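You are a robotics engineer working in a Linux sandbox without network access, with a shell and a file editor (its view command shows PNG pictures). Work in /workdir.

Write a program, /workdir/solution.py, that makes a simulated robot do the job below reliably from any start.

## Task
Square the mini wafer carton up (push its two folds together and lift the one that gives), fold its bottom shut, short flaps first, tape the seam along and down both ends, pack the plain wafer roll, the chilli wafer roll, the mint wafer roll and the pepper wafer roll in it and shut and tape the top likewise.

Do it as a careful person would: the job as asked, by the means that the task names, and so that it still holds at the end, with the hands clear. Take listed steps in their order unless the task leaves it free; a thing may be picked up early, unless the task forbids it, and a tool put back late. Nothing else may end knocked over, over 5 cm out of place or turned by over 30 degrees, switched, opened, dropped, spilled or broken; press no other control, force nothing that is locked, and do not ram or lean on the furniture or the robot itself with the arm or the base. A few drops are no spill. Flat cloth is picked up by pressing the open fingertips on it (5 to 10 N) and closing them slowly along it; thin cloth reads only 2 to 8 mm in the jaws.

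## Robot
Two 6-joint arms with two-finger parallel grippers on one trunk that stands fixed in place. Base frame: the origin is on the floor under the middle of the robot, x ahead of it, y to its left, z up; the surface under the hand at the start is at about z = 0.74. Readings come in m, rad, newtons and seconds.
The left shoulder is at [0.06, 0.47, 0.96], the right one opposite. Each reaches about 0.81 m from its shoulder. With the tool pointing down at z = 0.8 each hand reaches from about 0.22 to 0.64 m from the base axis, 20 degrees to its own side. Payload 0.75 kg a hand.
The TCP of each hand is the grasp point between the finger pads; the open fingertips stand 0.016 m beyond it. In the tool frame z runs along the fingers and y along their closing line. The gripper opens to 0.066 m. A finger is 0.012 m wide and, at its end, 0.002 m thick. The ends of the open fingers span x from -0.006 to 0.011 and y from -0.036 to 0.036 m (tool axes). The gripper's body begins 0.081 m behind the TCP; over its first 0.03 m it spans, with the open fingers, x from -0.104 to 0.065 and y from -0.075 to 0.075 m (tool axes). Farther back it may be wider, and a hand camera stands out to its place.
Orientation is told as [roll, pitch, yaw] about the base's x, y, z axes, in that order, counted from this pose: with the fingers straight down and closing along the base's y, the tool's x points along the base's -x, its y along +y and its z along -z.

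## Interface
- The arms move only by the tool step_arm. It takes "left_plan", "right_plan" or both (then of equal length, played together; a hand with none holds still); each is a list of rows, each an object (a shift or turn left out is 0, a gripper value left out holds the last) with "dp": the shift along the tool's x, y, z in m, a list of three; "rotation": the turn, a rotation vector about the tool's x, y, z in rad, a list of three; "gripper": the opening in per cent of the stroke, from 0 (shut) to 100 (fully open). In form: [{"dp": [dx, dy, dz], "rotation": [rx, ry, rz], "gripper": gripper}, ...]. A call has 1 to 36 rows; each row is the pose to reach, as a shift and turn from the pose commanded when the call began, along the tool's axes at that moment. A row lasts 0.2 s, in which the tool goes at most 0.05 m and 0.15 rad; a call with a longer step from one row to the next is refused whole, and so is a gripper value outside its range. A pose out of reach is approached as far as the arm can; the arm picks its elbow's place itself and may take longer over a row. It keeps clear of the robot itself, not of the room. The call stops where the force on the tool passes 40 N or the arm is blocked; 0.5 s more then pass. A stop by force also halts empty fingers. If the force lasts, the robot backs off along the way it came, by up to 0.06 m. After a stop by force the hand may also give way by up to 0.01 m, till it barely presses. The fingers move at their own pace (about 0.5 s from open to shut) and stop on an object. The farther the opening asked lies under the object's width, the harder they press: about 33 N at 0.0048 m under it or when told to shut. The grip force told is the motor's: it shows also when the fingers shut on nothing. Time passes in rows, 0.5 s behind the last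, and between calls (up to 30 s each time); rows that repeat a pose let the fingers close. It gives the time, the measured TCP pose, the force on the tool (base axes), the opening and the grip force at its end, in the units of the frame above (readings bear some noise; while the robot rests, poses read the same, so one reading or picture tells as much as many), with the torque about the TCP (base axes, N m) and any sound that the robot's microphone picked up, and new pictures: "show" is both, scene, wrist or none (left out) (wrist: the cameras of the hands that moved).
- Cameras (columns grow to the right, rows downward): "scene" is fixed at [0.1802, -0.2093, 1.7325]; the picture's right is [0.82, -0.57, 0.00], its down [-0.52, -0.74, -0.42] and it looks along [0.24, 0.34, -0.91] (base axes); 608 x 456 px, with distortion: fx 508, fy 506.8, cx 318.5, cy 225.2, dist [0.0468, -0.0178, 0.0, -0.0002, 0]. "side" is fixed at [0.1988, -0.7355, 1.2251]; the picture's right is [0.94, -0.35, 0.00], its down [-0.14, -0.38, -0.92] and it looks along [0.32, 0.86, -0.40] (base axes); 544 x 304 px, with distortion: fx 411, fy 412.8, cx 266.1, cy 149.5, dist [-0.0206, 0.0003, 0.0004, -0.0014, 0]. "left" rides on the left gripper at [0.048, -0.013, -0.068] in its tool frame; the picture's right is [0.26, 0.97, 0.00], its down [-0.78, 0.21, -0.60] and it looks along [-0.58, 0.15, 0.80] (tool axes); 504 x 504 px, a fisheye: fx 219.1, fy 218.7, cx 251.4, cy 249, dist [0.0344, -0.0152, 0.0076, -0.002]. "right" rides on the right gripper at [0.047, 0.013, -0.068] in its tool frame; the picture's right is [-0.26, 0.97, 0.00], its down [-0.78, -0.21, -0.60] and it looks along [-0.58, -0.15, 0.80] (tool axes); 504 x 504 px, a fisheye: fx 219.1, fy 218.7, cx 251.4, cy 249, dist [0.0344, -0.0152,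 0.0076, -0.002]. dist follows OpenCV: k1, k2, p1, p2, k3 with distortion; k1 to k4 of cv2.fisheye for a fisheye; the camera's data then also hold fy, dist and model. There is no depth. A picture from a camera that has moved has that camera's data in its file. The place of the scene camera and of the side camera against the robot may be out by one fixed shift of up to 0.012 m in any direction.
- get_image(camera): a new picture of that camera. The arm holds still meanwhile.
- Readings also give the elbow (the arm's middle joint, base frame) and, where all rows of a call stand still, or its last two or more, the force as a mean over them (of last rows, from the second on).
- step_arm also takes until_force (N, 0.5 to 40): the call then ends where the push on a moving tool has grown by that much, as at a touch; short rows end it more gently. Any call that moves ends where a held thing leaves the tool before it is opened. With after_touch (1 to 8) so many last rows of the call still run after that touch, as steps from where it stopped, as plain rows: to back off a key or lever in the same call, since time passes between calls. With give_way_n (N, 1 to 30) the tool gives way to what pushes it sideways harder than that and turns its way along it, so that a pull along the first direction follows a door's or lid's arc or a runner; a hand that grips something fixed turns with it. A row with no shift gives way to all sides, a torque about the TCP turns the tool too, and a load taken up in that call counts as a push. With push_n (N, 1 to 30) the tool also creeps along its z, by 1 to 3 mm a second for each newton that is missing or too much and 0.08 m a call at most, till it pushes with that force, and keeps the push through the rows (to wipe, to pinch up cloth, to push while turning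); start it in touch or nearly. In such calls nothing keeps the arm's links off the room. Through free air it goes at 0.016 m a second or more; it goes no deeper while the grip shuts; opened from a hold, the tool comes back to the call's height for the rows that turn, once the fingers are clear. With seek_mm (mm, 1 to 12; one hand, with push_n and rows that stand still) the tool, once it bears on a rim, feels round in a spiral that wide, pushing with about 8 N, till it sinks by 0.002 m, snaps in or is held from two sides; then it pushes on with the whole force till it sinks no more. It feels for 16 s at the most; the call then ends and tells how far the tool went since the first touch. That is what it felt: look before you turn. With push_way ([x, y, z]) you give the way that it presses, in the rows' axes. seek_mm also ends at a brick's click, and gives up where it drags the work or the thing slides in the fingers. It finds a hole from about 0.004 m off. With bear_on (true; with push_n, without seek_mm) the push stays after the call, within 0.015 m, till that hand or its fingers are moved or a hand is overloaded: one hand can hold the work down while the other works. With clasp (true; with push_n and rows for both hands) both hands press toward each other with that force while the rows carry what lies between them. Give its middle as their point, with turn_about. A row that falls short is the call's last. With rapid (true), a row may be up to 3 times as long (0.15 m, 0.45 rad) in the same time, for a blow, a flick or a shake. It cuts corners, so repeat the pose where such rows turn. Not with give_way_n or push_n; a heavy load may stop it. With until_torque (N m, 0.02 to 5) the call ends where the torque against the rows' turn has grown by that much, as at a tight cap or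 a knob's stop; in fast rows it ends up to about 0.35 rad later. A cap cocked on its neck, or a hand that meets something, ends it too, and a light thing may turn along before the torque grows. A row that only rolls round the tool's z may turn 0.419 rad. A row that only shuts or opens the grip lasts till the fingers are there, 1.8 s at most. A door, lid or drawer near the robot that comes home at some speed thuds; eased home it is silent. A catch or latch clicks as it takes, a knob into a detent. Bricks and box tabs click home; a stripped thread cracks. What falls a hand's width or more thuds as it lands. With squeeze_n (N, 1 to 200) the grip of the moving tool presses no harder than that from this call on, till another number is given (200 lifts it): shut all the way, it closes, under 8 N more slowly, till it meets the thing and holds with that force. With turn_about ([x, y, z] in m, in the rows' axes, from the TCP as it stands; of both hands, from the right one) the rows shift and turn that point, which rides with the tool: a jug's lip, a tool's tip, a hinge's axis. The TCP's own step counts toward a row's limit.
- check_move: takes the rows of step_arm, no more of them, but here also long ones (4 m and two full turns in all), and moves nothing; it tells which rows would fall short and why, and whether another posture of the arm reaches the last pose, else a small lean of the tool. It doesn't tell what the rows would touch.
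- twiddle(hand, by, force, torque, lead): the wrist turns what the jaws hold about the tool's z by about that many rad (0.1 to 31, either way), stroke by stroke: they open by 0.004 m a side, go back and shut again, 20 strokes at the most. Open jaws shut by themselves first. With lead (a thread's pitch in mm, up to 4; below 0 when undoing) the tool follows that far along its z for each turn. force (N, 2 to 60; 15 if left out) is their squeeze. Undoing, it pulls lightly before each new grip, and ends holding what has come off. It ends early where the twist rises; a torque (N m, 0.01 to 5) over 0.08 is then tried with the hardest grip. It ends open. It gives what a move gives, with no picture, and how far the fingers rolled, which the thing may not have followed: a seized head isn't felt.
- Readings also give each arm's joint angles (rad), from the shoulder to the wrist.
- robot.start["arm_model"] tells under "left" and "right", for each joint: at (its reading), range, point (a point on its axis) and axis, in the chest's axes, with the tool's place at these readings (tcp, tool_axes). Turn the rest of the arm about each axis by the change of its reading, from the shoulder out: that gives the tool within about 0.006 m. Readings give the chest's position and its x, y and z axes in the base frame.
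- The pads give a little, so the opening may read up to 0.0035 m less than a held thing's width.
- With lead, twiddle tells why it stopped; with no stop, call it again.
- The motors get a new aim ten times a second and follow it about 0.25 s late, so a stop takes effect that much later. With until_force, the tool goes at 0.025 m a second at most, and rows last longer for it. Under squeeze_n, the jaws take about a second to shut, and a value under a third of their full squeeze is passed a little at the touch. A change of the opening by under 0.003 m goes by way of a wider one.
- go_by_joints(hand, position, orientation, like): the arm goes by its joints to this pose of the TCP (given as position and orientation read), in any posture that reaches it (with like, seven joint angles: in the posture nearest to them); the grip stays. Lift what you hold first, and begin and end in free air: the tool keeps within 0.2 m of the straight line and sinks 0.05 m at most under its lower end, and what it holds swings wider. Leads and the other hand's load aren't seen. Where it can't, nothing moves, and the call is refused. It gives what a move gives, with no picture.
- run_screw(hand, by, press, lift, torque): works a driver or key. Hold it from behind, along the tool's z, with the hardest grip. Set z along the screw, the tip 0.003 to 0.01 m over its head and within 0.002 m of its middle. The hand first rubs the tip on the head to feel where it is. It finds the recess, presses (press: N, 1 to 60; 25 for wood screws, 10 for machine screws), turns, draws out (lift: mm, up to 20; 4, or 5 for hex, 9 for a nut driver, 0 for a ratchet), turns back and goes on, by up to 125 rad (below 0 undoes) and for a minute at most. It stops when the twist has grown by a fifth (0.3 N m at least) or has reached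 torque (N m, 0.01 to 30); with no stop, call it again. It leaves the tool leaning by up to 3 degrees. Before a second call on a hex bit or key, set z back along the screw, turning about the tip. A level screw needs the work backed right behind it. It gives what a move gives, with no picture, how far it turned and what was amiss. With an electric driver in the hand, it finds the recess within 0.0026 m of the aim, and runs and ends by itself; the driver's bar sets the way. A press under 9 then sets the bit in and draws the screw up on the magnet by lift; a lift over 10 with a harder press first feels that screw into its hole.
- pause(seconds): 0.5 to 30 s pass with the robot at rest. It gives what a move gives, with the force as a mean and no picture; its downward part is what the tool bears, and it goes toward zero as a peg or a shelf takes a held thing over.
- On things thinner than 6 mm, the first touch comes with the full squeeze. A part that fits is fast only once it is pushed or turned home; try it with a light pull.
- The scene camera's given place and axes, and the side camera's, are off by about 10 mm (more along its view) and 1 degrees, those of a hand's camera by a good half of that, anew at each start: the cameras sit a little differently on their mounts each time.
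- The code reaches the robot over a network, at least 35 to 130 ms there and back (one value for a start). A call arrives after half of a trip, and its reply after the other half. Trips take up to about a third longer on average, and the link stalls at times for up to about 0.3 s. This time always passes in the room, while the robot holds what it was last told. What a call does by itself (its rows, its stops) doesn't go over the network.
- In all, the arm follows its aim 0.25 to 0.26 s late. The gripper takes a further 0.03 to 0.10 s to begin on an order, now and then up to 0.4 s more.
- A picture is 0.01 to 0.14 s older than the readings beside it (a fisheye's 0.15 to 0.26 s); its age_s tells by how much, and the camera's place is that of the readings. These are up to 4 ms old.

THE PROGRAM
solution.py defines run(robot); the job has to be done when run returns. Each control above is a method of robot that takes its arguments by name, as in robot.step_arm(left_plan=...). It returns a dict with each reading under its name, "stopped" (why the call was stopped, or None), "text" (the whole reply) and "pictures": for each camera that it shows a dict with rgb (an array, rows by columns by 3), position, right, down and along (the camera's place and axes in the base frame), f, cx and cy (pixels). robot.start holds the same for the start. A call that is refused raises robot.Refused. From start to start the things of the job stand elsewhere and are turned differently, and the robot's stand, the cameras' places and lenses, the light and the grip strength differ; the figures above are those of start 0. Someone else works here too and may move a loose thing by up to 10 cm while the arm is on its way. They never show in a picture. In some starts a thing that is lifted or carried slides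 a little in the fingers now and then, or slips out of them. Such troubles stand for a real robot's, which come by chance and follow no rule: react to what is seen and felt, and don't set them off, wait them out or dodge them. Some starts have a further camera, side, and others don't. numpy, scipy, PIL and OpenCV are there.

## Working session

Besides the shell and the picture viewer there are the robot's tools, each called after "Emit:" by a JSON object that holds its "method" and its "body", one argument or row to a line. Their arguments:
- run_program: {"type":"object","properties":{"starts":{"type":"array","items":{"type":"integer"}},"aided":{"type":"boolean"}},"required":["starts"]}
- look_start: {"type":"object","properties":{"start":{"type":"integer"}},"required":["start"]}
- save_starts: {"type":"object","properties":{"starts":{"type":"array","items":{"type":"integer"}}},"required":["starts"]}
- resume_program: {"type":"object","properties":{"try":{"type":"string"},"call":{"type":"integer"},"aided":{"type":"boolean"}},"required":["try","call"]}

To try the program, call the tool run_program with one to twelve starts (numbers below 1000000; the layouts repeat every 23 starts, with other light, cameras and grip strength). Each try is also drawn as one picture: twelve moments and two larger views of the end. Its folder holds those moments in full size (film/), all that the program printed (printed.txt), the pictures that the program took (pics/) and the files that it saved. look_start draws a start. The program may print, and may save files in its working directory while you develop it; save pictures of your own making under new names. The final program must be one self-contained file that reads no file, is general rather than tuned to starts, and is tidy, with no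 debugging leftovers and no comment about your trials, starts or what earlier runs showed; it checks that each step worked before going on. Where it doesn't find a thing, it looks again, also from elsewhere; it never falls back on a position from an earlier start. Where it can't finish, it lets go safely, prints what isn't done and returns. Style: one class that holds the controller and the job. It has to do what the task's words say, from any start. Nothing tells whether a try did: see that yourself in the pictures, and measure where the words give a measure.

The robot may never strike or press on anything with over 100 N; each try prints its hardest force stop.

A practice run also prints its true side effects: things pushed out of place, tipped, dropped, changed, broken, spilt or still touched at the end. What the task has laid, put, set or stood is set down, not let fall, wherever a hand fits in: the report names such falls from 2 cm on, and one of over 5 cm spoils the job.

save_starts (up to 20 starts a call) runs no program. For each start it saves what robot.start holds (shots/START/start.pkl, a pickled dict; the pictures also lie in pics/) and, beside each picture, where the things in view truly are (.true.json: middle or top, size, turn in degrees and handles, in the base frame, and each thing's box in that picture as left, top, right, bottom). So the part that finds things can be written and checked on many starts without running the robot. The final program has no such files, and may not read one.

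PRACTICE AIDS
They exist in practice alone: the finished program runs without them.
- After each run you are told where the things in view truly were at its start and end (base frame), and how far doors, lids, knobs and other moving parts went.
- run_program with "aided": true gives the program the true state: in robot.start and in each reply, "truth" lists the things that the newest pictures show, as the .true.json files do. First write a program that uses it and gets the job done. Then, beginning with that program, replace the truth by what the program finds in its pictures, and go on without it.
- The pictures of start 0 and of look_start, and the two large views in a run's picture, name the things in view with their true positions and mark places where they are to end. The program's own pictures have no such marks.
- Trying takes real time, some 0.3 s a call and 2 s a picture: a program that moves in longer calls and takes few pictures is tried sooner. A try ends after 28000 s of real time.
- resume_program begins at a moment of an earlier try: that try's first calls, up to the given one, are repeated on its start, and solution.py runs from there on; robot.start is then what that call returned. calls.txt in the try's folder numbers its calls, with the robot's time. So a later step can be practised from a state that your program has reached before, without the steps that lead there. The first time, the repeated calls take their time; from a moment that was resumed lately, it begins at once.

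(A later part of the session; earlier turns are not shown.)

```bash
cd /workdir && cat src/2_vision.py src/3_find.py
```

```text
    # ------------------------------------------------------------------ cameras and calibration

    @staticmethod
    def told_camera(picture):
        axes = np.column_stack([picture['right'], picture['down'], picture['along']])
        return np.array(picture['position']), Rotation.from_matrix(axes).as_matrix()

    def snap(self, hand):
        """A picture from a hand's camera, its fingers blacked out, with the joint readings at which it was taken."""
        picture = self.robot.get_image(camera=hand)['pictures'][hand]
        place, view = self.told_camera(picture)
        axes = view @ self.told_mount[hand][1].T
        q = inverse(hand, (place - axes @ self.told_mount[hand][0], axes), self.read_joints(hand))
        shot = {**picture, 'rgb': picture['rgb'].copy(), 'hand': hand, 'q': self.read_joints(hand) if q is None else q}
        position, axes = forward(hand, shot['q'] + self.offset[hand])
        for side in (-1, 1):
            corners = (FINGER + Y * self.gap(hand) / 2) * [1, side, 1]
            edges = np.vstack([np.linspace(a, b, 9) for a in corners for b in corners])
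            spots = np.column_stack(self.pixels(shot, position + edges @ axes.T))
            cv2.fillConvexPoly(shot['rgb'], cv2.convexHull(np.clip(spots, -200, 700).astype(np.int32)), (0, 0, 0))
        return shot

    def camera(self, shot):
        """Where the camera of a shot truly was."""
        hand = shot['hand']
        position, axes = forward(hand, shot['q'] + self.offset[hand])
        return position + axes @ self.mount[hand][0], axes @ self.mount[hand][1]

    def pixels(self, shot, points):
        place, view = self.camera(shot)
        x, y, z = np.moveaxis((points - place) @ view, -1, 0)
        radius = np.hypot(x, y) + 1e-9
        angle = np.arctan2(radius, z)
        bent = angle * np.polyval([*shot['dist'][::-1], 1], angle ** 2)
        scale = np.where(angle < 1.3, bent, 9) / radius
        return ((shot['f'] * x * scale + shot['cx']).astype(np.float32),
                (shot['fy'] * y * scale + shot['cy']).astype(np.float32))

    def sample(self, shot, points):
        """The colours that a shot shows at a grid of points."""
        return cv2.remap(np.ascontiguousarray(shot['rgb']), *self.pixels(shot, points), cv2.INTER_LINEAR)

    @staticmethod
    def grid(origin, across, down, width, height):
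        columns, rows = np.meshgrid(np.arange(width), np.arange(height))
        return origin + columns[..., None] * across + rows[..., None] * down

    def features(self, shot, plane):
        """Marks in a shot that is flattened onto a plane: their spots, descriptors, places and rays."""
        grey = cv2.cvtColor(self.sample(shot, self.grid(*plane)), cv2.COLOR_RGB2GRAY)
        block = np.ones((9, 9), np.uint8)
        lit = cv2.erode((cv2.morphologyEx(grey, cv2.MORPH_CLOSE, block) > 60).astype(np.uint8), block)
        sift = cv2.SIFT_create(contrastThreshold=0.03)
        marks = list({mark.pt: mark for mark in sift.detect(grey, lit) if mark.size < 14}.values())
        if len(marks) < 10:
            return None
        for mark in marks:
            mark.angle = 0
        marks, codes = sift.compute(grey, marks)
        spots = np.array([mark.pt for mark in marks]) - 0.25
        places = plane[0] + spots @ np.array(plane[1:3])
        place, view = self.camera(shot)
        rays = (places - place) @ view
        return spots, np.sqrt(codes / (codes.sum(axis=1, keepdims=True) + 1)), places, \
            rays / np.linalg.norm(rays, axis=1, keepdims=True)

    @staticmethod
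    def matches(a, b):
        likeness = a[1] @ b[1].T * (np.linalg.norm(a[0][:, None] - b[0], axis=2) < 80)
        first, second = np.arange(len(likeness)), likeness.argmax(axis=1)
        best, mutual = likeness[first, second], likeness.argmax(axis=0)[second] == first
        likeness[first, second] = 0
        good = mutual & (best > 0.88) & (1 - best < 0.6 * (1 - likeness.max(axis=1)))
        if good.sum() < 10:
            return []
        first, second = first[good], second[good]
        agree = cv2.findHomography(a[0][first], b[0][second], cv2.RANSAC, 3.0)[1].ravel() > 0
        return list(zip(first[agree], second[agree])) if agree.sum() >= 10 else []

    def landmarks(self, shots):
        """Marks on the table and the leaflet that three or more shots show: (shot, landmark, ray) and places."""
        slope = X * cos(60) + Z * sin(60)
        planes = [(np.array([0.68, 0.42, 0.75]), -Y / 1000, -X / 1000, 880, 520),
                  (np.array([0.67, 0.35, TABLE]) + slope * 0.34, -Y / 1000, -slope / 1000, 700, 380)]
        sightings, places = [], []
        for plane in planes:
            found = {k: marks for k, shot in enumerate(shots) if (marks := self.features(shot, plane))}
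            groups = {}
            for m in found:
                for n in (n for n in found if n < m):
                    for i, j in self.matches(found[m], found[n]):
                        group = groups.get((m, i), frozenset([(m, i)])) | groups.get((n, j), frozenset([(n, j)]))
                        groups.update(dict.fromkeys(group, group))
            for group in set(groups.values()):
                if len(group) >= 3 and len({k for k, _ in group}) == len(group):
                    sightings += [(k, len(places), *found[k][3][i]) for k, i in group]
                    places.append(np.median([found[k][2][i] for k, i in group], axis=0))
        return np.array(sightings), np.array(places)

    def adjust(self, shots, sightings, places):
        """Fit the joints' offsets and the cameras' mounts to the sightings. Gives their errors and the places."""
        seen_in, landmark, rays = sightings[:, 0].astype(int), sightings[:, 1].astype(int), sightings[:, 2:]
        spread = np.array(([0.02] * 3 + [0.05] * 3 + [0.004] * 3 + [0.008] * 3) * 2
                          + ([0.0004] * 3 + [0.001] * 3) * len(shots))
        state = np.zeros(len(spread))

        def blocks(values, columns, count):
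            return sparse.bsr_matrix((values, columns, np.arange(len(values) + 1)),
                                     shape=(3 * len(values), values.shape[2] * count)).tocsr()

        def adopt():
            for hand, values in zip(HANDS, state[:24].reshape(2, 12)):
                self.offset[hand] = values[:6].copy()
                self.mount[hand] = self.told_mount[hand][0] + values[6:9], rotation(values[9:]) @ self.told_mount[hand][1]

        for tolerance in (0.1, 0.05, 0.02, 0.01, 0.005, 0.003, 0.003, 0.003, 0.003):
            adopt()
            chain = np.hstack([np.zeros((6 * len(shots), 24)), np.eye(6 * len(shots))])
            eyes, views = [], []
            for k, (shot, jitter) in enumerate(zip(shots, state[24:].reshape(-1, 6))):
                hand, (place, view) = shot['hand'], self.camera(shot)
                q = shot['q'] + self.offset[hand]
                (position, axes), joints = forward(hand, q), jacobian(hand, q)
                joints[:3] += np.cross(joints[3:].T, place - position).T
                column = 12 * HANDS.index(hand)
                chain[6 * k:6 * k + 6, column:column + 12] = np.hstack([joints, np.kron(np.eye(2), axes)])
                eyes.append(place + jitter[:3])
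                views.append(rotation(jitter[3:]) @ view)
            seen = np.einsum('nij,nj->ni', np.array(views)[seen_in], rays)
            toward = places[landmark] - np.array(eyes)[seen_in]
            reach = np.linalg.norm(toward, axis=1, keepdims=True)
            toward /= reach
            errors = np.linalg.norm(toward - seen, axis=1)
            weight = 500 / np.sqrt(1 + (errors / tolerance) ** 2)[:, None, None]
            by_place = weight * (np.eye(3) - toward[:, :, None] * toward[:, None, :]) / reach[:, :, None]
            by_camera = np.concatenate([-by_place, weight * np.cross(np.eye(3), seen[:, None])], axis=2)
            miss = (weight[:, 0] * (toward - seen)).ravel()
            cameras, points = blocks(by_camera, seen_in, len(shots)), blocks(by_place, landmark, len(places))
            firmness = np.tile(np.eye(3) * 400, (len(places), 1, 1))
            np.add.at(firmness, landmark, np.einsum('nki,nkj->nij', by_place, by_place))
            slack = blocks(np.linalg.inv(firmness), np.arange(len(places)), len(places))
            link = cameras.T @ points
            normal = chain.T @ (cameras.T @ cameras - link @ slack @ link.T).toarray() @ chain
            slope = chain.T @ (cameras.T @ miss - link @ (slack @ (points.T @ miss)))
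            step = -np.linalg.solve(normal + np.diag(spread ** -2), slope + state / spread ** 2)
            state += step
            places = places - (slack @ (points.T @ miss + link.T @ (chain @ step))).reshape(-1, 3)
        adopt()
        return errors, places

    def calibrate(self):
        """Learn how far the joints' readings and the cameras' told places are off, from views of the table."""
        shots = []
        self.travel({hand: self.rest_pose(hand, STROKE) for hand in HANDS})
        for hand in HANDS:
            for posture in CALIBRATION_POSTURES:
                self.travel({hand: (*forward(hand, posture), None)})
                shots.append(self.snap(hand))
            self.travel({hand: self.rest_pose(hand)})
            table = np.vstack([self.sample(shot, self.grid(np.array([0.2, -0.4, TABLE]), X / 100, Y / 100, 42, 80))
                               for shot in shots if shot['hand'] == hand]).reshape(-1, 3)
            tints = -np.diff(np.log(table[table.min(axis=1) > 70] + 8.0), axis=1)
            white = np.zeros(2)
            for width in (0.25, 0.15, 0.08):
                white = np.median(tints[np.linalg.norm(tints - white, axis=1) < width], axis=0)
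            self.white[hand] = white
        sightings, places = self.landmarks(shots)
        if len(sightings) < 400:
            raise RuntimeError('too few landmarks to calibrate on')
        errors, places = self.adjust(shots, sightings, places)
        for hand in HANDS:
            self.aim[hand] = forward(hand, self.joints[hand] + self.offset[hand])
        agreeing = np.bincount(sightings[errors < 0.006, 0].astype(int), minlength=len(shots))
        if (errors < 0.006).mean() < 0.85 or (agreeing.reshape(2, -1) >= 15).sum(axis=1).min() < 5:
            raise RuntimeError('the calibration views disagree')
        leaflet = places[(places[:, 0] > 0.6) & (places[:, 2] > 0.81) & (np.abs(places[:, 1]) < 0.2)]
        if len(leaflet) > 20:
            self.leaflet_foot = np.percentile(leaflet[:, 0] - (leaflet[:, 2] - TABLE) * cos(60) / sin(60), 15)
        return shots

    def look(self, hands, target, reach=0.28, lean=35, bearing=0):
        """Pictures of a spot from each hand's own side, turned round the spot by `bearing`."""
        goals = {}
        for hand in hands:
            for more, out in ((0, 0), (8, 0), (8, 0.04), (16, 0.04), (-15, 0), (24, 0.08), (-30, 0), (30, 0.15)):
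                away = heading(SIDE[hand] * (105 + bearing)) * sin(lean + more) + Z * cos(lean + more)
                axes = frame(-away, -X)
                goals[hand] = target + away * (reach + out) - axes @ self.mount[hand][0], axes, STROKE
                if self.solve(hand, goals[hand], margin=0.1) is not None \
                        and self.clearance(hand, goals[hand])[[0, 1, 2, -1]].min() > 0.02:
                    break
        self.travel(goals)
        return [self.snap(hand) for hand in hands]


    # ------------------------------------------------------------------ finding the things

    @staticmethod
    def box_frame(box):
        """The carton's middle and its axes: along it, from its near to its far wall, and toward its lower flaps."""
        along = heading(box['yaw'])
        across = turn(along, box['roll']) @ Z
        height = box['z'] if box['roll'] else TABLE + CARD + WIDTH / 2 * sin(box['shear'])
        return np.array([box['x'], box['y'], height]), np.column_stack([along, across, np.cross(along, across)])

    def box_walls(self, box):
        """For each wall: its middle, the way along it and the way out of the carton."""
        centre, axes = self.box_frame(box)
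        along, slant = axes[:, 0], axes[:, 1] * sin(box['shear']) - axes[:, 0] * cos(box['shear'])
        walls = {}
        for name, reach, edge in (('near', -slant * WIDTH, along), ('far', slant * WIDTH, along),
                                  ('left', along * LENGTH, slant), ('right', -along * LENGTH, slant)):
            out = unit(reach - edge * (reach @ edge))
            walls[name] = centre + (reach + out * CARD) / 2, edge, out
        return walls

    def box_slabs(self, box):
        down, slabs = self.box_frame(box)[1][:, 2], []
        for name, (middle, edge, out) in self.box_walls(box).items():
            half, hinge = (WIDTH / 2, SHORT_HINGE) if name in HANDS else (LENGTH / 2, LONG_HINGE)
            slabs.append(slab(middle, edge * half, out * CARD / 2, down * hinge))
            for way, angle in ((-down, box[name]), (down, box['lower'])):
                flap = way * cos(angle) - out * sin(angle)
                slabs.append(slab(middle + way * hinge + flap * FLAP / 2, edge * (half - 0.003), flap * FLAP / 2,
                                  np.cross(edge, flap) * CARD / 2))
        return slabs

    @staticmethod
    def gun_frame(gun):
        """The middle of the gun's handle and its axes: toward the nose, toward the roll and along the roll's axle."""
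        axes = turn(Z, gun['yaw']) @ turn(Y, gun['pitch']) @ turn(X, gun['roll'])
        return np.array([gun['x'], gun['y'], gun['z']]), axes

    def gun_parts(self, gun):
        origin, axes = self.gun_frame(gun)
        return [(origin + part @ axes.T, colour) for part, colour in GUN_PARTS]

    def tints(self, shot, points):
        """Hue and saturation at a grid of points, and where the picture is light enough to tell them."""
        rgb = self.sample(shot, points)
        red, yellow = np.moveaxis(-np.diff(np.log(rgb + 8.0), axis=-1) - self.white[shot['hand']], -1, 0)
        lit = cv2.erode((rgb.max(axis=-1) > 52).astype(np.uint8), np.ones((3, 3), np.uint8))
        return np.degrees(np.arctan2(yellow, red)), np.hypot(red, yellow), lit

    def shares(self, shot, points, colours):
        """How much of each colour a grid of points shows, and where no other thing is in the way."""
        hue, saturation, lit = self.tints(shot, points)
        shares = []
        for colour in colours:
            low, high, pale, full = COLOURS[colour]
            shares.append(((hue - low) % 360 < high - low) * ramp(saturation, pale, full))
        shares = np.stack(shares, axis=-1).astype(np.float32)
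        foreign = ((saturation > 0.3) & (shares.max(axis=-1) == 0)).astype(np.uint8)
        return shares, lit * (1 - cv2.dilate(foreign, np.ones((3, 3), np.uint8))).astype(np.float32)

    def fit(self, shots, parts_of, guess, spread, sizes=(60, 120, 240)):
        """Fit a model's outline to the shots. `parts_of(state)` lists convex parts with their colours, and `spread`
        tells how far the free entries of the state may be off. Gives the state and the share of the outline that fits."""
        state, names = dict(guess), list(spread)
        prior = np.array([spread[name] for name in names])
        colours = sorted({colour for _, colour in parts_of(state)})

        def corners(candidate):
            return np.vstack([part for part, _ in parts_of(candidate)])

        def smooth(image):
            return cv2.GaussianBlur(image, (0, 0), 1.6).reshape(*image.shape[:2], -1)

        def drawn(candidate, place, axes, focal, size):
            canvas = np.zeros((3 * size, 3 * size, 3), np.uint8)
            for part, colour in sorted(parts_of(candidate), key=lambda p: -np.linalg.norm(p[0].mean(axis=0) - place)):
                local = (part - place) @ axes
                spots = (local[:, :2] / np.maximum(local[:, 2:], 0.03) * focal + size / 2) * 3 + 1
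                cv2.fillConvexPoly(canvas, cv2.convexHull(np.round(spots * 16).astype(np.int32)),
                                   (np.eye(3)[colours.index(colour)] * 255).tolist(), shift=4)
            small = cv2.resize(canvas, (size, size), interpolation=cv2.INTER_AREA)
            return smooth(small[..., :len(colours)].astype(np.float32) / 255)

        for size in sizes:
            points = corners(state)
            centre = (points.max(axis=0) + points.min(axis=0)) / 2
            radius = np.linalg.norm(points - centre, axis=1).max() * (1.1 + 20 / size)
            nudges = [2 * radius / size / np.abs(corners({**state, name: state[name] + 1e-4}) - points).max() * 1e-4
                      for name in names]
            views = []
            for shot in shots:
                place = self.camera(shot)[0]
                axes, focal = frame(centre - place, X), size / 2 * np.linalg.norm(centre - place) / radius
                fine = 480 // size
                step = axes[:, :2].T / focal / fine
                rays = self.grid(place + axes[:, 2] - step.sum(axis=0) * (240 + (fine - 1) / 2), *step, 480, 480)
                shares, known = self.shares(shot, rays, colours)
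                shares, known = (cv2.resize(image, (size, size), interpolation=cv2.INTER_AREA)
                                 for image in (shares * known[..., None], known))
                known = smooth(known)
                views.append(((place, axes, focal, size), smooth(shares) / (known + 1e-3), ramp(known, 0.6, 0.95)))
            for _ in range(6):
                normal = np.diag(np.append(prior, 0.5) ** -2)
                slope = np.append([guess[name] - state[name] for name in names] / prior ** 2, 0)
                fitting = shown = 1e-9
                for view, seen, known in views:
                    model = drawn(state, *view)
                    band = (model > 0.03) & (model < 0.97)
                    miss, edge = (seen - model)[band], (model * (1 - model))[band]
                    columns = [((drawn({**state, name: state[name] + nudge}, *view)
                                 - drawn({**state, name: state[name] - nudge}, *view)) / (2 * nudge))[band]
                               for name, nudge in zip(names, nudges)] + [edge]
                    weight = (known * (0.02 + smooth(seen * (1 - seen))))[band] / (1 + (miss / 0.35) ** 2)
                    columns = np.array(columns)
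                    normal += columns * weight @ columns.T * 20
                    slope += columns @ (weight * miss) * 20
                    edge = edge * np.broadcast_to(known, band.shape)[band] * (edge > 0.2)
                    fitting, shown = fitting + edge @ (np.abs(miss) < 0.3), shown + edge.sum()
                steps = np.linalg.solve(normal, slope)[:-1] / nudges
                for name, nudge, change in zip(names, nudges, np.clip(steps, -3, 3)):
                    state[name] += change * nudge
                if np.abs(steps).max() < 0.1:
                    break
        return state, fitting / shown

    def patch(self, shots, colour, size, near, radius):
        """The middle and heading of the patch of a colour that best fits `size` on the level of `near`, or None."""
        count = int(radius * 1000)
        points = self.grid(near - (X + Y) * radius, X * 0.002, Y * 0.002, count, count)
        found, seen = 0, 1e-6
        for shot in shots:
            toward = self.camera(shot)[0] - points
            weight = self.tints(shot, points)[2] * (toward[..., 2] / np.linalg.norm(toward, axis=-1)) ** 8
            found, seen = found + self.shares(shot, points, [colour])[0][..., 0] * weight, seen + weight
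        mask = cv2.medianBlur((found / seen > 0.5).astype(np.uint8), 3)
        pieces = cv2.findContours(mask, cv2.RETR_EXTERNAL, cv2.CHAIN_APPROX_SIMPLE)[0]
        pieces = sorted((piece for piece in pieces if cv2.contourArea(piece) > 20), key=cv2.contourArea, reverse=True)
        best, least = None, 0.03
        for group in pieces[:6]:
            for piece in pieces:
                joined = np.vstack([group, piece])
                if (np.sort(cv2.minAreaRect(joined)[1])[::-1] * 0.002 < np.array(size) + 0.015).all():
                    group = joined
            middle, sides, angle = cv2.minAreaRect(group)
            misfit = np.linalg.norm(np.sort(sides)[::-1] * 0.002 - size)
            if misfit < least:
                least = misfit
                best = points[0, 0] + np.append(middle, 0) * 0.002, (angle + 90 * (sides[1] > sides[0])) % 180
        return best

    def box_parts(self, box):
        return [(corners, 'card') for corners in self.box_slabs(box)]

    def fit_box(self, shots, guesses):
        """The carton as it fits the shots from one of the guesses, or from beside them; None if nothing fits."""
        best, most = None, 0.62
        for shift in [0 * X] + [heading(angle) * 0.07 for angle in range(0, 360, 60)]:
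            for guess in guesses:
                spread = {'x': 0.05, 'y': 0.05, 'yaw': 15}
                if guess['lower'] == 0 and guess['shear'] > 10:
                    spread['shear'] = 15
                if guess['roll']:
                    spread.update({flap: 15 for flap in FLAPS if flap not in HANDS or guess[flap] < 30})
                guess = {**guess, 'x': guess['x'] + shift[0], 'y': guess['y'] + shift[1]}
                box, fitting = self.fit(shots, self.box_parts, guess, spread)
                if fitting > most:
                    best, most = box, fitting
            if most > 0.75:
                break
        return best

    def find_box(self, *changes, hands=HANDS):
        """Look at the carton, which may have undergone any one of the `changes`."""
        hands = [hand for hand in hands if not self.holding(hand)]
        guesses = [{**self.box, **change} for change in changes or [{}]]
        self.box = guesses[0]
        for bearing, reach in ((0, 0.34), (25, 0.38), (-25, 0.38)):
            box = self.fit_box(self.look(hands, self.box_frame(self.box)[0], reach, 35, bearing), guesses)
            if box:
                self.box = box
                return
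        raise RuntimeError('the carton is not to be made out')

    def approach_box(self, row_of, hands=HANDS):
        """Bring the hands to `row_of(hand)` by the carton, and see from there that it has not been moved."""
        eyes = [hand for hand in hands if not self.holding(hand)] or [hand for hand in HANDS if hand not in hands]
        for _ in range(3):
            self.travel({hand: row_of(hand) for hand in hands})
            box, fitting = self.fit([self.snap(hand) for hand in eyes], self.box_parts, self.box,
                                    {'x': 0.02, 'y': 0.02, 'yaw': 5})
            moved = np.abs(np.vstack(self.box_slabs(box)) - np.vstack(self.box_slabs(self.box))).max()
            self.note('approach', moved, fitting)
            if moved < 0.012 and fitting > 0.5:
                return
            self.find_box()
        raise RuntimeError('the carton does not stay in its place')

    def fit_gun(self, shots, near, radius):
        """The gun as it lies on the table, or None."""
        hub = self.patch(shots, 'red', (0.074, 0.074), np.array([*near[:2], TABLE + 0.055]), radius)
        handle = hub and self.patch(shots, 'red', (0.132, 0.035), hub[0] - Z * 0.025, 0.21)
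        if not handle:
            return None
        x, y, _ = handle[0]
        yaw = math.degrees(math.atan2(hub[0][1] - y, hub[0][0] - x)) - 12.6
        gun, fitting = self.fit(shots, self.gun_parts, dict(x=x, y=y, z=TABLE + 0.029, yaw=yaw, pitch=0, roll=0),
                                {'x': 0.02, 'y': 0.02, 'yaw': 8})
        return gun if fitting > 0.45 else None

    def fit_roll(self, shots, name, near, radius):
        return self.patch(shots, name, (0.102, 0.052), np.array([*near[:2], TABLE + ROLL_RADIUS]), radius)

    def search(self, hand, name, finder, near, shots=()):
        """What `finder(shots)` finds in the given shots or, failing that, in new ones from round a spot."""
        found = shots and finder(shots)
        for shift, reach in ((0 * X, 0.25), (X * 0.08, 0.33), (-X * 0.08, 0.33), (X * 0.17, 0.33), (-X * 0.15, 0.33)):
            found = found or finder(self.look([hand], near + shift, reach, 10))
        if not found:
            raise RuntimeError(f'the {name} is nowhere to be seen')
        return found

    def survey(self, shots):
        """Find the flat carton, the gun and the rolls."""
        middle, right, left = (np.array([0.42, y, TABLE + 0.012]) for y in (0, -0.36, 0.3))
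        label, yaw = self.search('right', 'carton', lambda s: self.patch(s, 'label', (0.235, 0.07), middle, 0.33),
                                 middle, shots)
        x, y, _ = label + heading(yaw) * WIDTH / 2
        self.box = dict(x=x, y=y, z=TABLE, yaw=yaw, roll=0, shear=2, lower=0, **dict.fromkeys(FLAPS, 0))
        self.gun = self.search('right', 'tape gun', lambda s: self.fit_gun(s, right, 0.3), right, shots)
        self.gun_place = dict(self.gun)
        for name in ROLLS:
            self.rolls[name] = self.search('left', f'{name} roll', lambda s: self.fit_roll(s, name, left, 0.3), left, shots)
        self.find_box()

    def room(self, points, but=None):
        """How far points keep from the gun and from the rolls on the table, `but` one."""
        bars = [(middle - heading(yaw) * 0.033, middle + heading(yaw) * 0.033, 0.029, 0.05)
                for name, (middle, yaw) in self.rolls.items() if name != but and name not in self.packed]
        origin, axes = self.gun_frame(self.gun)
        bars += [(origin + axes[:, :2] @ a, origin + axes[:, :2] @ b, radius, height) for a, b, radius, height in (
            ((-0.058, 0), (0.07, 0), 0.013, 0.046), ((0.124, 0.028), (0.126, 0.028), 0.054, 0.058),
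            ((0.17, 0), (0.229, -0.031), 0.02, 0.056))]
        least = np.inf
        for start, end, radius, height in bars:
            offsets, run = (points - start)[:, :2], (end - start)[:2]
            aside = np.linalg.norm(offsets - np.outer(np.clip(offsets @ run / (run @ run), 0, 1), run), axis=1)
            least = min(least, np.maximum(aside - radius, points[:, 2] - TABLE - height).min())
        return least
```

```bash
cd /workdir && cat src/5_shut.py src/6_tape.py src/7_pack.py
```

```text
    # ------------------------------------------------------------------ shutting the flaps

    def flap_row(self, hand, name, angle, radius=0.055, off=0.004, along=0.0):
        """A shut fingertip `off` the outside of an upper flap that is folded in by `angle`."""
        middle, edge, out = self.box_walls(self.box)[name]
        inward = -heading(self.box['yaw']) * SIDE[hand]
        if name in HANDS:
            hinge, out, axes = middle + Z * SHORT_HINGE, -inward, frame(inward * sin(50) - Z * cos(50), -X)
        else:
            upright = Z * cos(18) + out * sin(18)
            hinge, axes = middle + Z * LONG_HINGE + edge * along, frame(inward * sin(40) - upright * cos(40), upright)
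        return tip_at(hinge + (Z * cos(angle) - out * sin(angle)) * radius + (out * cos(angle) + Z * sin(angle)) * off,
                      axes, 0)

    def rim_row(self, hand, aside, lean, twist, gap, out=0.0, up=0.0):
        """A finger that lies over an end's rim, `aside` from its middle, and holds the short flap down. The hand
        leans toward the robot and twists, so that its other finger can fold the far long flap."""
        middle, edge, _ = self.box_walls(self.box)[hand]
        inward, far = -heading(self.box['yaw']) * SIDE[hand], heading(self.box['yaw'] - 90)
        far, upright = far * cos(lean) + Z * sin(lean), Z * cos(lean) - far * sin(lean)
        fingers, back = inward * sin(54) - upright * cos(54), inward * cos(54) + upright * sin(54)
        across, back = far * cos(twist) + back * sin(twist), back * cos(twist) - far * sin(twist)
        rim = middle + edge * aside + Z * (SHORT_HINGE + up) - inward * out
        return tip_at(rim + fingers * 0.036 + back * 0.0108 + across * (gap / 2 + 0.0117), frame(fingers, back), gap)

    def crease_short_flaps(self):
        """Bend both short flaps well in, so that they spring back only part of the way. This squares the walls."""
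        def row(hand, angle, radius=0.05, off=0.004):
            return self.flap_row(hand, hand, angle, radius, off)

        self.approach_box(lambda hand: row(hand, 0, 0.08, 0.05))
        self.sweep(row, [(0, 0.08, 0.05), (0, 0.05, 0.02), (0, 0.05, 0.004)], 3)
        self.sweep(row, [(0,), (112,)], 14, hold=8)
        self.check('creased')
        self.sweep(row, [(112, 0.05, 0.004), (60, 0.05, 0.02), (40, 0.06, 0.06)], 4)
        self.find_box({'left': 56, 'right': 56, 'shear': 87}, {})

    def shut_flaps(self):
        """Hold the short flaps down, fold the long ones over them and press these flat."""
        def row(hand, lean, twist, gap, out, up):
            if hand == 'left':
                return self.rim_row(hand, -0.041, 0, 0, 0, out, up)
            return self.rim_row(hand, 0.021, lean, twist, gap, out, up)

        over, down = (8, 12, STROKE, 0.04, 0.07), (8, 12, STROKE, 0, RIM)
        half, most, whole = (25, 25, 0.062, 0, RIM), (37, 34, 0.045, 0, RIM), (39, 35, 0.03, 0, RIM)
        self.approach_box(lambda hand: row(hand, *over))
        self.sweep(row, [over, (8, 12, STROKE, 0.005, 0.03), down], 5)
        self.press(dict.fromkeys(HANDS, -Z * 11))
        self.check('short')
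        self.sweep(row, [down, half, most, whole], 4, ['right'])
        self.check('far')
        self.release({'left': heading(self.box['yaw']) * 0.06 + Z * 0.09})
        self.move({'left': [self.flap_row('left', 'near', 0, 0.11, 0.03, -0.01),
                            self.flap_row('left', 'near', 0, 0.06, 0.025, -0.01)]})
        self.move({'left': [self.flap_row('left', 'near', angle, 0.06, 0.005, -0.01) for angle in (0, 20, 40)]}, 0.008)
        self.check('near40')
        self.move({'left': [self.flap_row('left', 'near', angle, 0.055, 0.003, -0.01) for angle in (65, 90)]}, 0.008,
                  push={'left': -Z * 12})
        self.check('near90')
        self.sweep(row, [whole, most, half], 3, ['right'], push={'right': 0 * Z})
        self.sweep(row, [half, (25, 25, 0.062, 0.06, 0.045), (25, 25, 0.062, 0.06, 0.12)], 4, ['right'])
        self.find_box({'near': 90, 'far': 30, 'left': 90, 'right': 90, 'shear': 91}, hands=['right'])
        self.travel({'right': self.flap_row('right', 'far', 25, 0.11, 0.03, -0.03)})
        self.move({'right': self.flap_row('right', 'far', 25, 0.058, 0.012, -0.03)})
        self.move({'right': [self.flap_row('right', 'far', angle, along=-0.03) for angle in (35, 50, 70, 90)]}, 0.008,
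                  push={'right': -Z * 9})
        self.check('both')
        self.call('pause', seconds=10)
        self.release(dict.fromkeys(HANDS, Z * 0.1))
        self.find_box({'near': 52, 'far': 52, 'left': 87, 'right': 87})

    def turn_box(self, x, y, yaw):
        """Take the standing carton between two fingertips and slide it round on the table."""
        def row(hand, x, y, yaw, out, up):
            bearing = 90 + (yaw - 90) * {'left': 0.8, 'right': 0.45}[hand]
            axes = frame(-heading(bearing) * SIDE[hand] * sin(27) - Z * cos(27), -Z * SIDE[hand])
            return tip_at(np.array([x, y, self.box['z'] + up]) + heading(yaw) * SIDE[hand] * (END + out), axes, 0)

        self.approach_box(lambda hand: row(hand, self.box['x'], self.box['y'], self.box['yaw'], 0.035, 0.13))
        start, end = [self.box[key] for key in ('x', 'y', 'yaw')], [x, y, yaw]
        self.sweep(row, [start + [0.035, 0.13], start + [0.025, 0.013], start + [-0.002, 0.013]], 5)
        self.sweep(row, [start + [-0.002, 0.013], end + [-0.002, 0.013]], 18, hold=2)
        self.sweep(row, [end + [-0.002, 0.013], end + [0.025, 0.016], end + [0.035, 0.13]], 4)
        self.find_box({'x': x, 'y': y, 'yaw': yaw})

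    # ------------------------------------------------------------------ taping

    def lift_row(self, gun, angle, up=0.0, gap=None):
        """The hand over the gun's handle, `angle` along the arc on which the gun's nose stays on the table."""
        origin, axes = self.gun_frame(gun)
        grasp = origin + axes[:, 0] * GUN_GRASP - Z * 0.003
        yaw = min(gun['yaw'], math.degrees(math.atan2(*(grasp - SHOULDER)[1::-1]) - self.offset['right'][0]
                                           + self.offset['right'][5]) - 8)
        return grasp + (heading(yaw) * (1 - cos(angle)) + Z * sin(angle)) * 0.2 + Z * up, frame(-Z, heading(yaw)), gap

    def find_gun(self):
        near = self.gun_frame(self.gun)[0] + X * 0.05
        self.gun = self.search('right', 'tape gun', lambda shots: self.fit_gun(shots, near, 0.3), near)

    def see_held_gun(self):
        """Measure how the gun sits in the right hand's fingers."""
        if not 0.016 < self.gap('right') < 0.03:
            raise RuntimeError('the gun is not in the hand')
        shot = self.snap('right')
        position, axes = forward('right', shot['q'] + self.offset['right'])

        def parts(gun):
            return [(position + part @ axes.T, colour) for part, colour in self.gun_parts(gun)[1:]]

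        self.held, fitting = self.fit([shot], parts, self.held, {
            'x': 0.01, 'z': 0.01, 'pitch': 8, 'y': 0.002, 'yaw': 1, 'roll': 1})
        origin, held = self.gun_frame(self.held)
        self.load['right'] = np.vstack([part[::3] for part, _ in self.gun_parts(self.held)] + [origin + held @ ROLLER])
        self.note('held', fitting, *(origin + held @ ROLLER), self.held['pitch'], self.held['yaw'], self.held['roll'])
        if fitting < 0.4:
            raise RuntimeError('the gun is not to be made out in the hand')

    def take_gun(self):
        """Grasp the handle and lift it, so that the gun swings in the fingers until its tail meets the hand."""
        for _ in range(3):
            self.find_gun()
            self.travel({'right': self.lift_row(self.gun, 0, 0.12, STROKE)})
            seen, fitting = self.fit([self.snap('right')], self.gun_parts, self.gun, {'x': 0.02, 'y': 0.02, 'yaw': 5})
            moved = distance(self.gun_frame(seen), self.gun_frame(self.gun))[0]
            self.note('gun', moved, fitting)
            if fitting > 0.5 and moved < 0.01:
                break
        else:
            raise RuntimeError('the gun does not stay in its place')
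        self.move({'right': self.lift_row(self.gun, 0)}, speed=0.02, hold=2)
        self.grip('right', 0, squeeze_n=200)
        self.move({'right': [self.lift_row(self.gun, angle) for angle in range(10, 51, 10)]}, speed=0.015,
                  push={'right': Z * GUN_WEIGHT})
        self.move({'right': self.lift_row(self.gun, 50, 0.08)}, hold=2)
        self.held = dict(x=-GUN_GRASP * cos(51), y=0, z=-GUN_GRASP * sin(51), yaw=0, pitch=-51, roll=180)
        self.see_held_gun()

    def return_gun(self):
        """Lay the gun back where it was found."""
        self.gun = dict(self.gun_place)
        self.travel({'right': self.lift_row(self.gun, 50, 0.07)})
        self.move({'right': [self.lift_row(self.gun, angle) for angle in range(50, -1, -10)]}, speed=0.012,
                  push={'right': 0 * Z}, hold=2)
        self.grip('right', 0.05)
        self.held, self.load['right'] = None, np.zeros((0, 3))
        self.shift({'right': Z * 0.14})

    def top(self):
        return self.box_frame(self.box)[0] + Z * (LONG_HINGE + CARD / 2)

    def roller_row(self, along, up, lean, twist=0):
        """The row that has the gun's roller `along` the seam and `up` over the top, with the handle leaning ahead.
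        `twist` turns the wrist on, to make up for the give of the wrist and the fingers."""
        ahead = heading(self.box['yaw'])
        nose, roll = -Z * cos(lean) - ahead * sin(lean), Z * sin(lean) - ahead * cos(lean)
        origin, held = self.gun_frame(self.held)
        axes = np.column_stack([nose, roll, np.cross(nose, roll)]) @ held.T
        return (self.top() + ahead * along + Z * up - axes @ (origin + held @ ROLLER),
                axes @ about_z(math.radians(twist)), None)

    def roll_tape(self, keys, push=0, speed=0.008):
        """Take the roller through some (along, up, lean, twist). Gives how many rips of tape were heard."""
        before = self.sounds.count('rip')
        self.move({'right': [self.roller_row(*key) for key in keys]}, speed, 0.05, push={'right': Z * GUN_WEIGHT + push},
                  rise=3)
        return self.sounds.count('rip') - before

    def hold_seam(self):
        """Press both long flaps shut with the left hand, a fingertip on each."""
        ahead = heading(self.box['yaw'])

        def row(hand, angle, up):
            return tip_at(self.top() + ahead * 0.04 + Z * (0.055 * cos(angle) + up),
                          frame(-ahead * sin(35) - Z * cos(35), -Z), WIDTH - 0.002 - 0.11 * sin(angle))

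        self.approach_box(lambda hand: row(hand, 50, 0.06), ['left'])
        self.sweep(row, [(50, 0.06), (50, 0.008)], 4, ['left'])
        self.sweep(row, [(50, 0.008), (60, 0.005), (72, 0.003), (90, 0.002)], 2, ['left'], push={'left': -Z * 12})
        self.press({'left': -Z * 14})

    def hold_edge(self):
        """Hold the carton down at its far edge, out of the gun's way."""
        ahead, far = heading(self.box['yaw']), heading(self.box['yaw'] - 90)
        axes, spot = frame(-heading(80) * sin(50) - Z * cos(50), Z), self.top() + far * 0.058
        self.release({'left': Z * 0.05 + ahead * 0.02})
        self.move({'left': (self.aim['left'][0] + Y * 0.08 + Z * 0.03, self.aim['left'][1], 0)})
        self.move({'left': [tip_at(spot + Z * 0.05 + (far + ahead) * 0.03, axes), tip_at(spot + Z * 0.02, axes)]})
        self.move({'left': tip_at(spot + Z * 0.004, axes)}, speed=0.004, push={'left': -Z * 14})

    def tape_seam(self):
        """Draw one strip up the right end, along the seam and down the left end, and cut it."""
        ahead, wall, rips = heading(self.box['yaw']), END + ROLLER_RADIUS, []
        self.travel({'right': self.roller_row(-wall - 0.05, 0.06, -5)})
        self.hold_seam()
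        self.check('held')
        self.see_held_gun()
        self.roll_tape([(-wall - 0.03, 0.03, -10), (-wall - 0.015, -0.04, -10)], speed=0.015)
        for twist in (0, 6, 10, 13, 16):
            rips = [self.roll_tape([(-wall, -0.04 + twist / 3000, -10, twist)], ahead * 5, 0.004)]
            if rips[0]:
                break
        rips += [self.roll_tape([(-wall, -0.005, -10, twist)], ahead * 5, 0.005)]
        self.check('up')
        rips += [self.roll_tape([(-wall - 0.01, 0.03, -10), (0.008 - END, 0.028, -10)], speed=0.006)]
        self.see_held_gun()
        rips += [self.roll_tape([(0.008 - END, ROLLER_RADIUS, -10)], -Z * 6, 0.004)]
        rips += [self.roll_tape([(-0.015, ROLLER_RADIUS, 0)], -Z * 6)]
        self.check('half')
        self.hold_edge()
        rips += [self.roll_tape([(0.05, ROLLER_RADIUS, 15), (END - 0.003, ROLLER_RADIUS, 25, -2)], -Z * 6)]
        self.check('top')
        rips += [self.roll_tape([(END + 0.005, 0.027, 25), (wall + 0.008, 0.02, 55), (wall + 0.012, -0.012, 63)])]
        for depth in (0.004, 0.009, 0.014, 0.019):
            rips += [self.roll_tape([(wall - depth, -0.012, 63)], -ahead * 5, 0.004)]
            if rips[-1]:
                break
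        rips += [self.roll_tape([(wall - depth - 0.002, -0.036, 63)], -ahead * 5, 0.004)]
        self.check('down')
        before = self.sounds.count('snap')
        self.roll_tape([(wall + 0.01, -0.038, 58), (wall + 0.05, -0.03, 45)])
        for key in ((wall + 0.07, -0.02, 38), (wall + 0.08, -0.005, 33), (wall + 0.09, 0.02, 30), (wall + 0.09, 0.05, 25)):
            self.roll_tape([key])
            if self.sounds.count('snap') > before:
                break
        self.note('rips', twist, depth, rips, sum(rips), 'snap', self.sounds.count('snap') - before, key)
        self.roll_tape([(wall + 0.06, 0.07, 20)], speed=0.02)
        self.release({'left': Y * 0.05 + Z * 0.08})
        self.travel({'left': self.rest_pose('left', STROKE)})
        self.roll_tape([(0.05, 0.1, 10), (-wall, 0.08, 0)], speed=0.03)

    def tape_shows(self):
        """Whether tape is to be seen all along the seam and down both ends."""
        along, across = heading(self.box['yaw']), heading(self.box['yaw'] - 90)
        spots = [(self.top() + along * run, along, HANDS) for run in np.linspace(-0.108, 0.108, 9)]
        spots += [(self.top() + along * SIDE[hand] * END - Z * down, Z, [hand]) for hand in HANDS for down in (0.018, 0.048)]

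        def shows(shot, spot, run):
            points = self.grid(spot - across * 0.056 - run * 0.006, across * 0.002, run * 0.002, 57, 7)
            saturation = self.tints(shot, points)[1]
            return np.median(saturation[:, 22:35]) > np.median([saturation[:, :11], saturation[:, -11:]]) + 0.13

        for lean, bearing in ((60, -15), (50, 10), (66, -35)):
            shots = self.look(HANDS, self.top() - Z * 0.04, 0.32, lean, bearing)
            spots = [(spot, run, hands) for spot, run, hands in spots
                     if not any(shows(shot, spot, run) for shot in shots if shot['hand'] in hands)]
            self.note('bare', [np.round((spot - self.top()) * 1000).tolist() for spot, *_ in spots])
            if not spots:
                return True
        return False

    # ------------------------------------------------------------------ packing

    @staticmethod
    def roll_row(middle, along, tilt, up=0.0, gap=None):
        """The left hand round a roll. It leans back along the roll, and by `tilt` round it."""
        upright = turn(along, tilt) @ Z
        return middle + along * 0.022 + upright * 0.008 + Z * up, frame(along * sin(20) - upright * cos(20), -along), gap

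    def roll_grasp(self, name):
        """The way along a roll and the tilt that leave the hand within reach and clearest of all else."""
        middle, yaw = self.rolls[name]

        def merit(option):
            rows = [self.roll_row(middle, heading(option[0]), option[1], up) for up in (0, 0.1, 0.18)]
            postures = [self.solve('left', row) for row in rows]
            if any(q is None for q in postures) or np.abs(np.diff(postures, axis=0)).max() > 1.5:
                return -np.inf
            leeway = min((postures - JOINT_LOW).min(), (JOINT_HIGH - postures).min(), np.abs(postures)[:, 4].min())
            room = min(self.clearance('left', rows[0])[[1, 2, -1]].min(),
                       self.room(rows[0][0] + HAND_HULL @ rows[0][1].T, but=name))
            return min(room, 0.012) + 0.02 * min(leeway, 0.45) - 0.0001 * abs(option[1]) + 0.001 * sin(option[0])

        best = max(((yaw + back, tilt) for back in (0, 180) for tilt in (0, -12, 12, -24, 24)), key=merit)
        if merit(best) == -np.inf:
            raise RuntimeError(f'the {name} roll is out of reach')
        return heading(best[0]), best[1]

    def take_roll(self, name):
        for _ in range(4):
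            middle, grasp = self.rolls[name][0], self.roll_grasp(name)
            self.travel({'left': self.roll_row(middle, *grasp, 0.1, STROKE)})
            self.rolls[name] = self.search('left', f'{name} roll', lambda shots: self.fit_roll(shots, name, middle, 0.2),
                                           middle, [self.snap('left')])
            middle, yaw = self.rolls[name]
            along, tilt = heading(yaw) * np.sign(heading(yaw) @ grasp[0]), grasp[1]
            self.note('roll', *middle[:2], yaw, *along[:2], tilt)
            if (np.array(distance(self.aim['left'], self.roll_row(middle, along, tilt, 0.1))) < (0.012, 0.15)).all():
                break
        else:
            raise RuntimeError(f'the {name} roll does not stay in its place')
        self.move({'left': [self.roll_row(middle, along, tilt, up) for up in (0.05, 0)]}, 0.01, hold=2, until_force=12)
        self.grip('left', 0, squeeze_n=12)
        if not 0.04 < self.gap('left') < 0.056:
            self.grip('left', STROKE, squeeze_n=200)
            raise RuntimeError(f'the {name} roll is not in the hand')
        position, axes = self.aim['left']
        self.load['left'] = (slab(middle, along * 0.052, np.cross(along, Z) * ROLL_RADIUS, Z * ROLL_RADIUS) - position) @ axes
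        self.shift({'left': Z * 0.18})

    def berth(self):
        """Where along the carton the next roll is to enter and to end, so that it nudges the others the least."""
        wanted = (0.06, -0.06, 0.026, -0.026)[len(self.packed)]
        spots, options = [-1, *sorted(self.packed.values()), 1], []
        for k, (low, high) in enumerate(zip(spots, spots[1:])):
            first, last = max(-0.06, 0.054 * k - 0.092), min(0.06, 0.092 - 0.054 * (len(self.packed) - k))
            for end in np.arange(first, last, 0.002):
                entry = np.clip(end, min(low + 0.056, (low + high) / 2), max(high - 0.056, (low + high) / 2))
                nudge = max(0, low + 0.054 - end) + max(0, end + 0.054 - high)
                options.append((0.7 * nudge + abs(end - wanted) + 9 * max(0, abs(entry) - 0.06), entry, end))
        return min(options)[1:]

    def lay_roll(self):
        """Set the held roll down across the carton."""
        def row(hand, spot, up, gap=None):
            centre, axes = self.box_frame(self.box)
            across = heading(self.box['yaw'] - 90)
            middle = centre * [1, 1, 0] + axes[:, 0] * spot + across * 0.005 + Z * (TABLE + 2 * CARD + ROLL_RADIUS)
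            return self.roll_row(middle, across, 16 * np.sign(spot) * ramp(abs(spot), 0.03, 0.06), up, gap)

        entry, end = self.berth()
        self.note('berth', entry, end)
        self.approach_box(lambda hand: row(hand, entry * 0.6, 0.17), ['left'])
        self.sweep(row, [(entry * 0.6, 0.17), (entry, 0.05)], 8, ['left'])
        self.sweep(row, [(entry, 0.05), ((entry + end) / 2, 0.012), (end, -0.002)], 6, ['left'], hold=2)
        self.grip('left', 0.058, squeeze_n=200)
        self.load['left'] = np.zeros((0, 3))
        self.sweep(row, [(end, 0), (end, 0.05), (end * 0.5, 0.11), (0, 0.17)], 4, ['left'])

    def see_packed(self):
        """Look down into the carton, and note where along it each roll lies."""
        self.grip('left', STROKE)
        shots, (centre, axes) = [self.snap('left')], self.box_frame(self.box)
        self.packed = {}
        for name in ROLLS:
            found = self.fit_roll(shots, name, centre, 0.14)
            if found and (np.abs((found[0] - centre) @ axes[:, :2]) < (LENGTH / 2, WIDTH / 2)).all():
                self.packed[name] = float((found[0] - centre) @ axes[:, 0])
        self.note('packed', *self.packed.values())

    def pack(self, name):
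        if not self.holding('left'):
            self.take_roll(name)
        self.lay_roll()
        self.see_packed()
        self.find_box(hands=['right'])
```

```bash
cd /workdir && cat dev/b.py dev/full.py dev/dry.py dev/off.py dev/m.py; ls dev; ls runs | tail -20
```

```text
#!/usr/bin/env python3
"""b.py exp.py [run_folder_prefix call]: solution.py = src + harness + exp;  b.py: the clean program"""
import sys,glob,base64,zlib,subprocess,os
src=''.join(open(f).read() for f in sorted(glob.glob('/workdir/src/*.py')))
if len(sys.argv)>1:
    blob=''
    if len(sys.argv)>2:
        run=glob.glob(f'/workdir/runs/{sys.argv[2]}*')[0]; blob=base64.b64encode(zlib.compress(open(f'{run}/state_{sys.argv[3]}.pkl','rb').read())).decode(); print(run)
    src+=open('/workdir/dev/harness.py').read()+open(sys.argv[1]).read()+f'\nBLOB={blob!r}\n'
compile(src,'solution.py','exec'); open('/workdir/solution.py','w').write(src); subprocess.run('date')
def run(robot):
    j=start(robot); j.checking=False
    try: j.work(); print('DONE')
    except RuntimeError as e: print('FAILED',e)
"""dry.py exp run call: run the experiment on the mock robot, then build it"""
import sys,os; sys.path.insert(0,'/workdir/dev')
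import off
code=open(sys.argv[1]).read().replace('except RuntimeError','except KeyError')
g=dict(vars(off)); g['start']=lambda robot: off.dry(sys.argv[2],int(sys.argv[3])); exec(code,g); g['run'](None)
os.system('python /workdir/dev/b.py '+' '.join(sys.argv[1:]))
"""offline use of the program: J(run, call) gives the job with its saved state and a mock robot"""
import glob,pickle,os,numpy as np,cv2
src=''.join(open(f).read() for f in sorted(glob.glob('/workdir/src/*.py')))+open('/workdir/dev/harness.py').read()
open('/tmp/prog.py','w').write(src); exec(compile(src,'/tmp/prog.py','exec'))
def folder(r): return glob.glob(f'/workdir/runs/{r}*')[0]
def shot(r,n):
    s=pickle.load(open(f'{folder(r)}/shot_{n}.pkl','rb')); s['rgb']=cv2.imdecode(s['rgb'],1); return s
def shotlist(r): return sorted(int(f.split('_')[-1][:-4]) for f in glob.glob(folder(r)+'/shot_*.pkl'))
class Mock:
    class Refused(Exception): pass
    def __init__(s): s.start=pickle.load(open('/workdir/shots/15/start.pkl','rb')); s.rows=0
    def step_arm(s,**k): s.rows+=len(k.get('left_plan',k.get('right_plan',[]))); return s.start
    go_by_joints=pause=step_arm
    def get_image(s,camera): return s.start
def J(r=None,n=None):
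    j=CartonJob(Mock())
    if r:
        n=n or max(int(f.split('_')[-1][:-4]) for f in glob.glob(folder(r)+'/state_*.pkl')); j.__dict__.update(pickle.load(open(f'{folder(r)}/state_{n}.pkl','rb')))
    return j
def sheet(ims,cols,out='/tmp/a.png',size=None):
    if size: ims=[cv2.resize(i,(size,size*i.shape[0]//i.shape[1]),interpolation=cv2.INTER_AREA) for i in ims]
    h=max(i.shape[0] for i in ims); w=max(i.shape[1] for i in ims); M=np.zeros((-(-len(ims)//cols)*h,cols*w,3),np.uint8)
    for k,i in enumerate(ims): M[k//cols*h:k//cols*h+i.shape[0],k%cols*w:k%cols*w+i.shape[1]]=i[:,:,::-1]
    cv2.imwrite(out,M)
def dry(r,n):
    j=J(r,n); j.check=j.note=lambda *a:0; j.mark=lambda *a:print('ok',a,j.robot.rows)
    def fb(*c,hands=HANDS): j.box={**j.box,**(c[0] if c else {})}; j.look([h for h in hands if not len(j.load[h])],j.box_frame(j.box)[0],0.34,35,0)
    j.find_box=fb; j.snap=lambda h:0; j.approach_box=lambda f,hands=HANDS: j.travel({h:f(h) for h in hands}); j.pose=lambda h: j.aim[h]
    j.fit=lambda shots,parts,guess,*a:(guess,1.0); j.gap=lambda h:0.022 if h=='right' else 0.048; j.truth=lambda *a:{}; j.see_packed=lambda: j.packed.update({len(j.packed):[0.06,-0.06,0.026,-0.026][len(j.packed)]}); j.snap=lambda h:{'q':j.joints[h],'hand':h}
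    j.search=lambda hand,name,finder,near,shots=(): (shots or j.look([hand],near,0.25,10), j.gun if 'gun' in name else j.rolls[name.split()[0]])[1]
    return j
def overlay(j,s,parts,scale=1.5,crop=None):
    im=cv2.resize(s['rgb'],None,fx=scale,fy=scale,interpolation=cv2.INTER_CUBIC); allp=[]
    for P,c in parts:
        E=[(a,b) for a in range(8) for b in range(a) if bin(a^b).count('1')==1] if len(P)==8 else [(i,(i+1)%len(P)) for i in range(len(P))]
        for a,b in E:
            u,v=j.pixels(s,P[a]+np.linspace(0,1,8)[:,None]*(P[b]-P[a])); q=(np.c_[u,v]+0.5)*scale-0.5; allp.append(q)
            cv2.polylines(im,[np.round(q*16).astype(np.int32)],False,(0,255,0),1,cv2.LINE_AA,4)
    q=np.vstack(allp); lo=np.clip(q.min(0)-25,0,None).astype(int); hi=(q.max(0)+25).astype(int)
    return im[lo[1]:hi[1],lo[0]:hi[0]]
def classes(j,s,centre,radius,colours=('card',),n=400):
    place=j.camera(s)[0]; ax=frame(centre-place,np.cross(centre-place,Z)); f=n/2*np.linalg.norm(centre-place)/radius; st=ax[:,:2].T/f
    g=j.grid(place+ax[:,2]-st.sum(0)*n/2,*st,n,n); sh,k=j.shares(s,g,colours)
    c=np.zeros((n,n,3)); c[...,:len(colours)]=sh*255; c[k==0]=(0,0,160)
    return c.astype(np.uint8)

#!/usr/bin/env python3
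"""m.py out cols scale file[:x0,y0,x1,y1] ..."""
import sys,cv2,numpy as np,os
out,cols,sc=sys.argv[1],int(sys.argv[2]),float(sys.argv[3]); ims=[]
for a in sys.argv[4:]:
    f,_,c=a.partition(':'); im=cv2.imread(f)
    if c: x0,y0,x1,y1=map(int,c.split(',')); im=im[y0:y1,x0:x1]
    im=cv2.resize(im,None,fx=sc,fy=sc,interpolation=cv2.INTER_CUBIC if sc>1 else cv2.INTER_AREA)
    cv2.putText(im,os.path.basename(f)[:-4],(4,16),0,0.5,(0,255,255),1); ims.append(im)
h=max(i.shape[0] for i in ims);w=max(i.shape[1] for i in ims); rows=(len(ims)+cols-1)//cols
M=np.zeros((rows*h,cols*w,3),np.uint8)
for k,i in enumerate(ims): M[(k//cols)*h:(k//cols)*h+i.shape[0],(k%cols)*w:(k%cols)*w+i.shape[1]]=i
cv2.imwrite(out,M)
an1.py
an2.py
b.py
ba.py
cam.py
dry.py
e061.py
e062.py
e1.py
e2.py
e_pass.py
fit.py
full.py
geo.py
harness.py
lib.py
m.py
mk.py
mk.sh
off.py
ov.py
sfm.py
x.py
064_start4
064_start5
064_start6
065_start1
065_start15
065_start3
066_start1
067_start1
068_start1
069_start1
070_start1
071_start1
072_start1
073_start1
074_start1
075_start1
076_start0
076_start5
076_start9
077_start9
```

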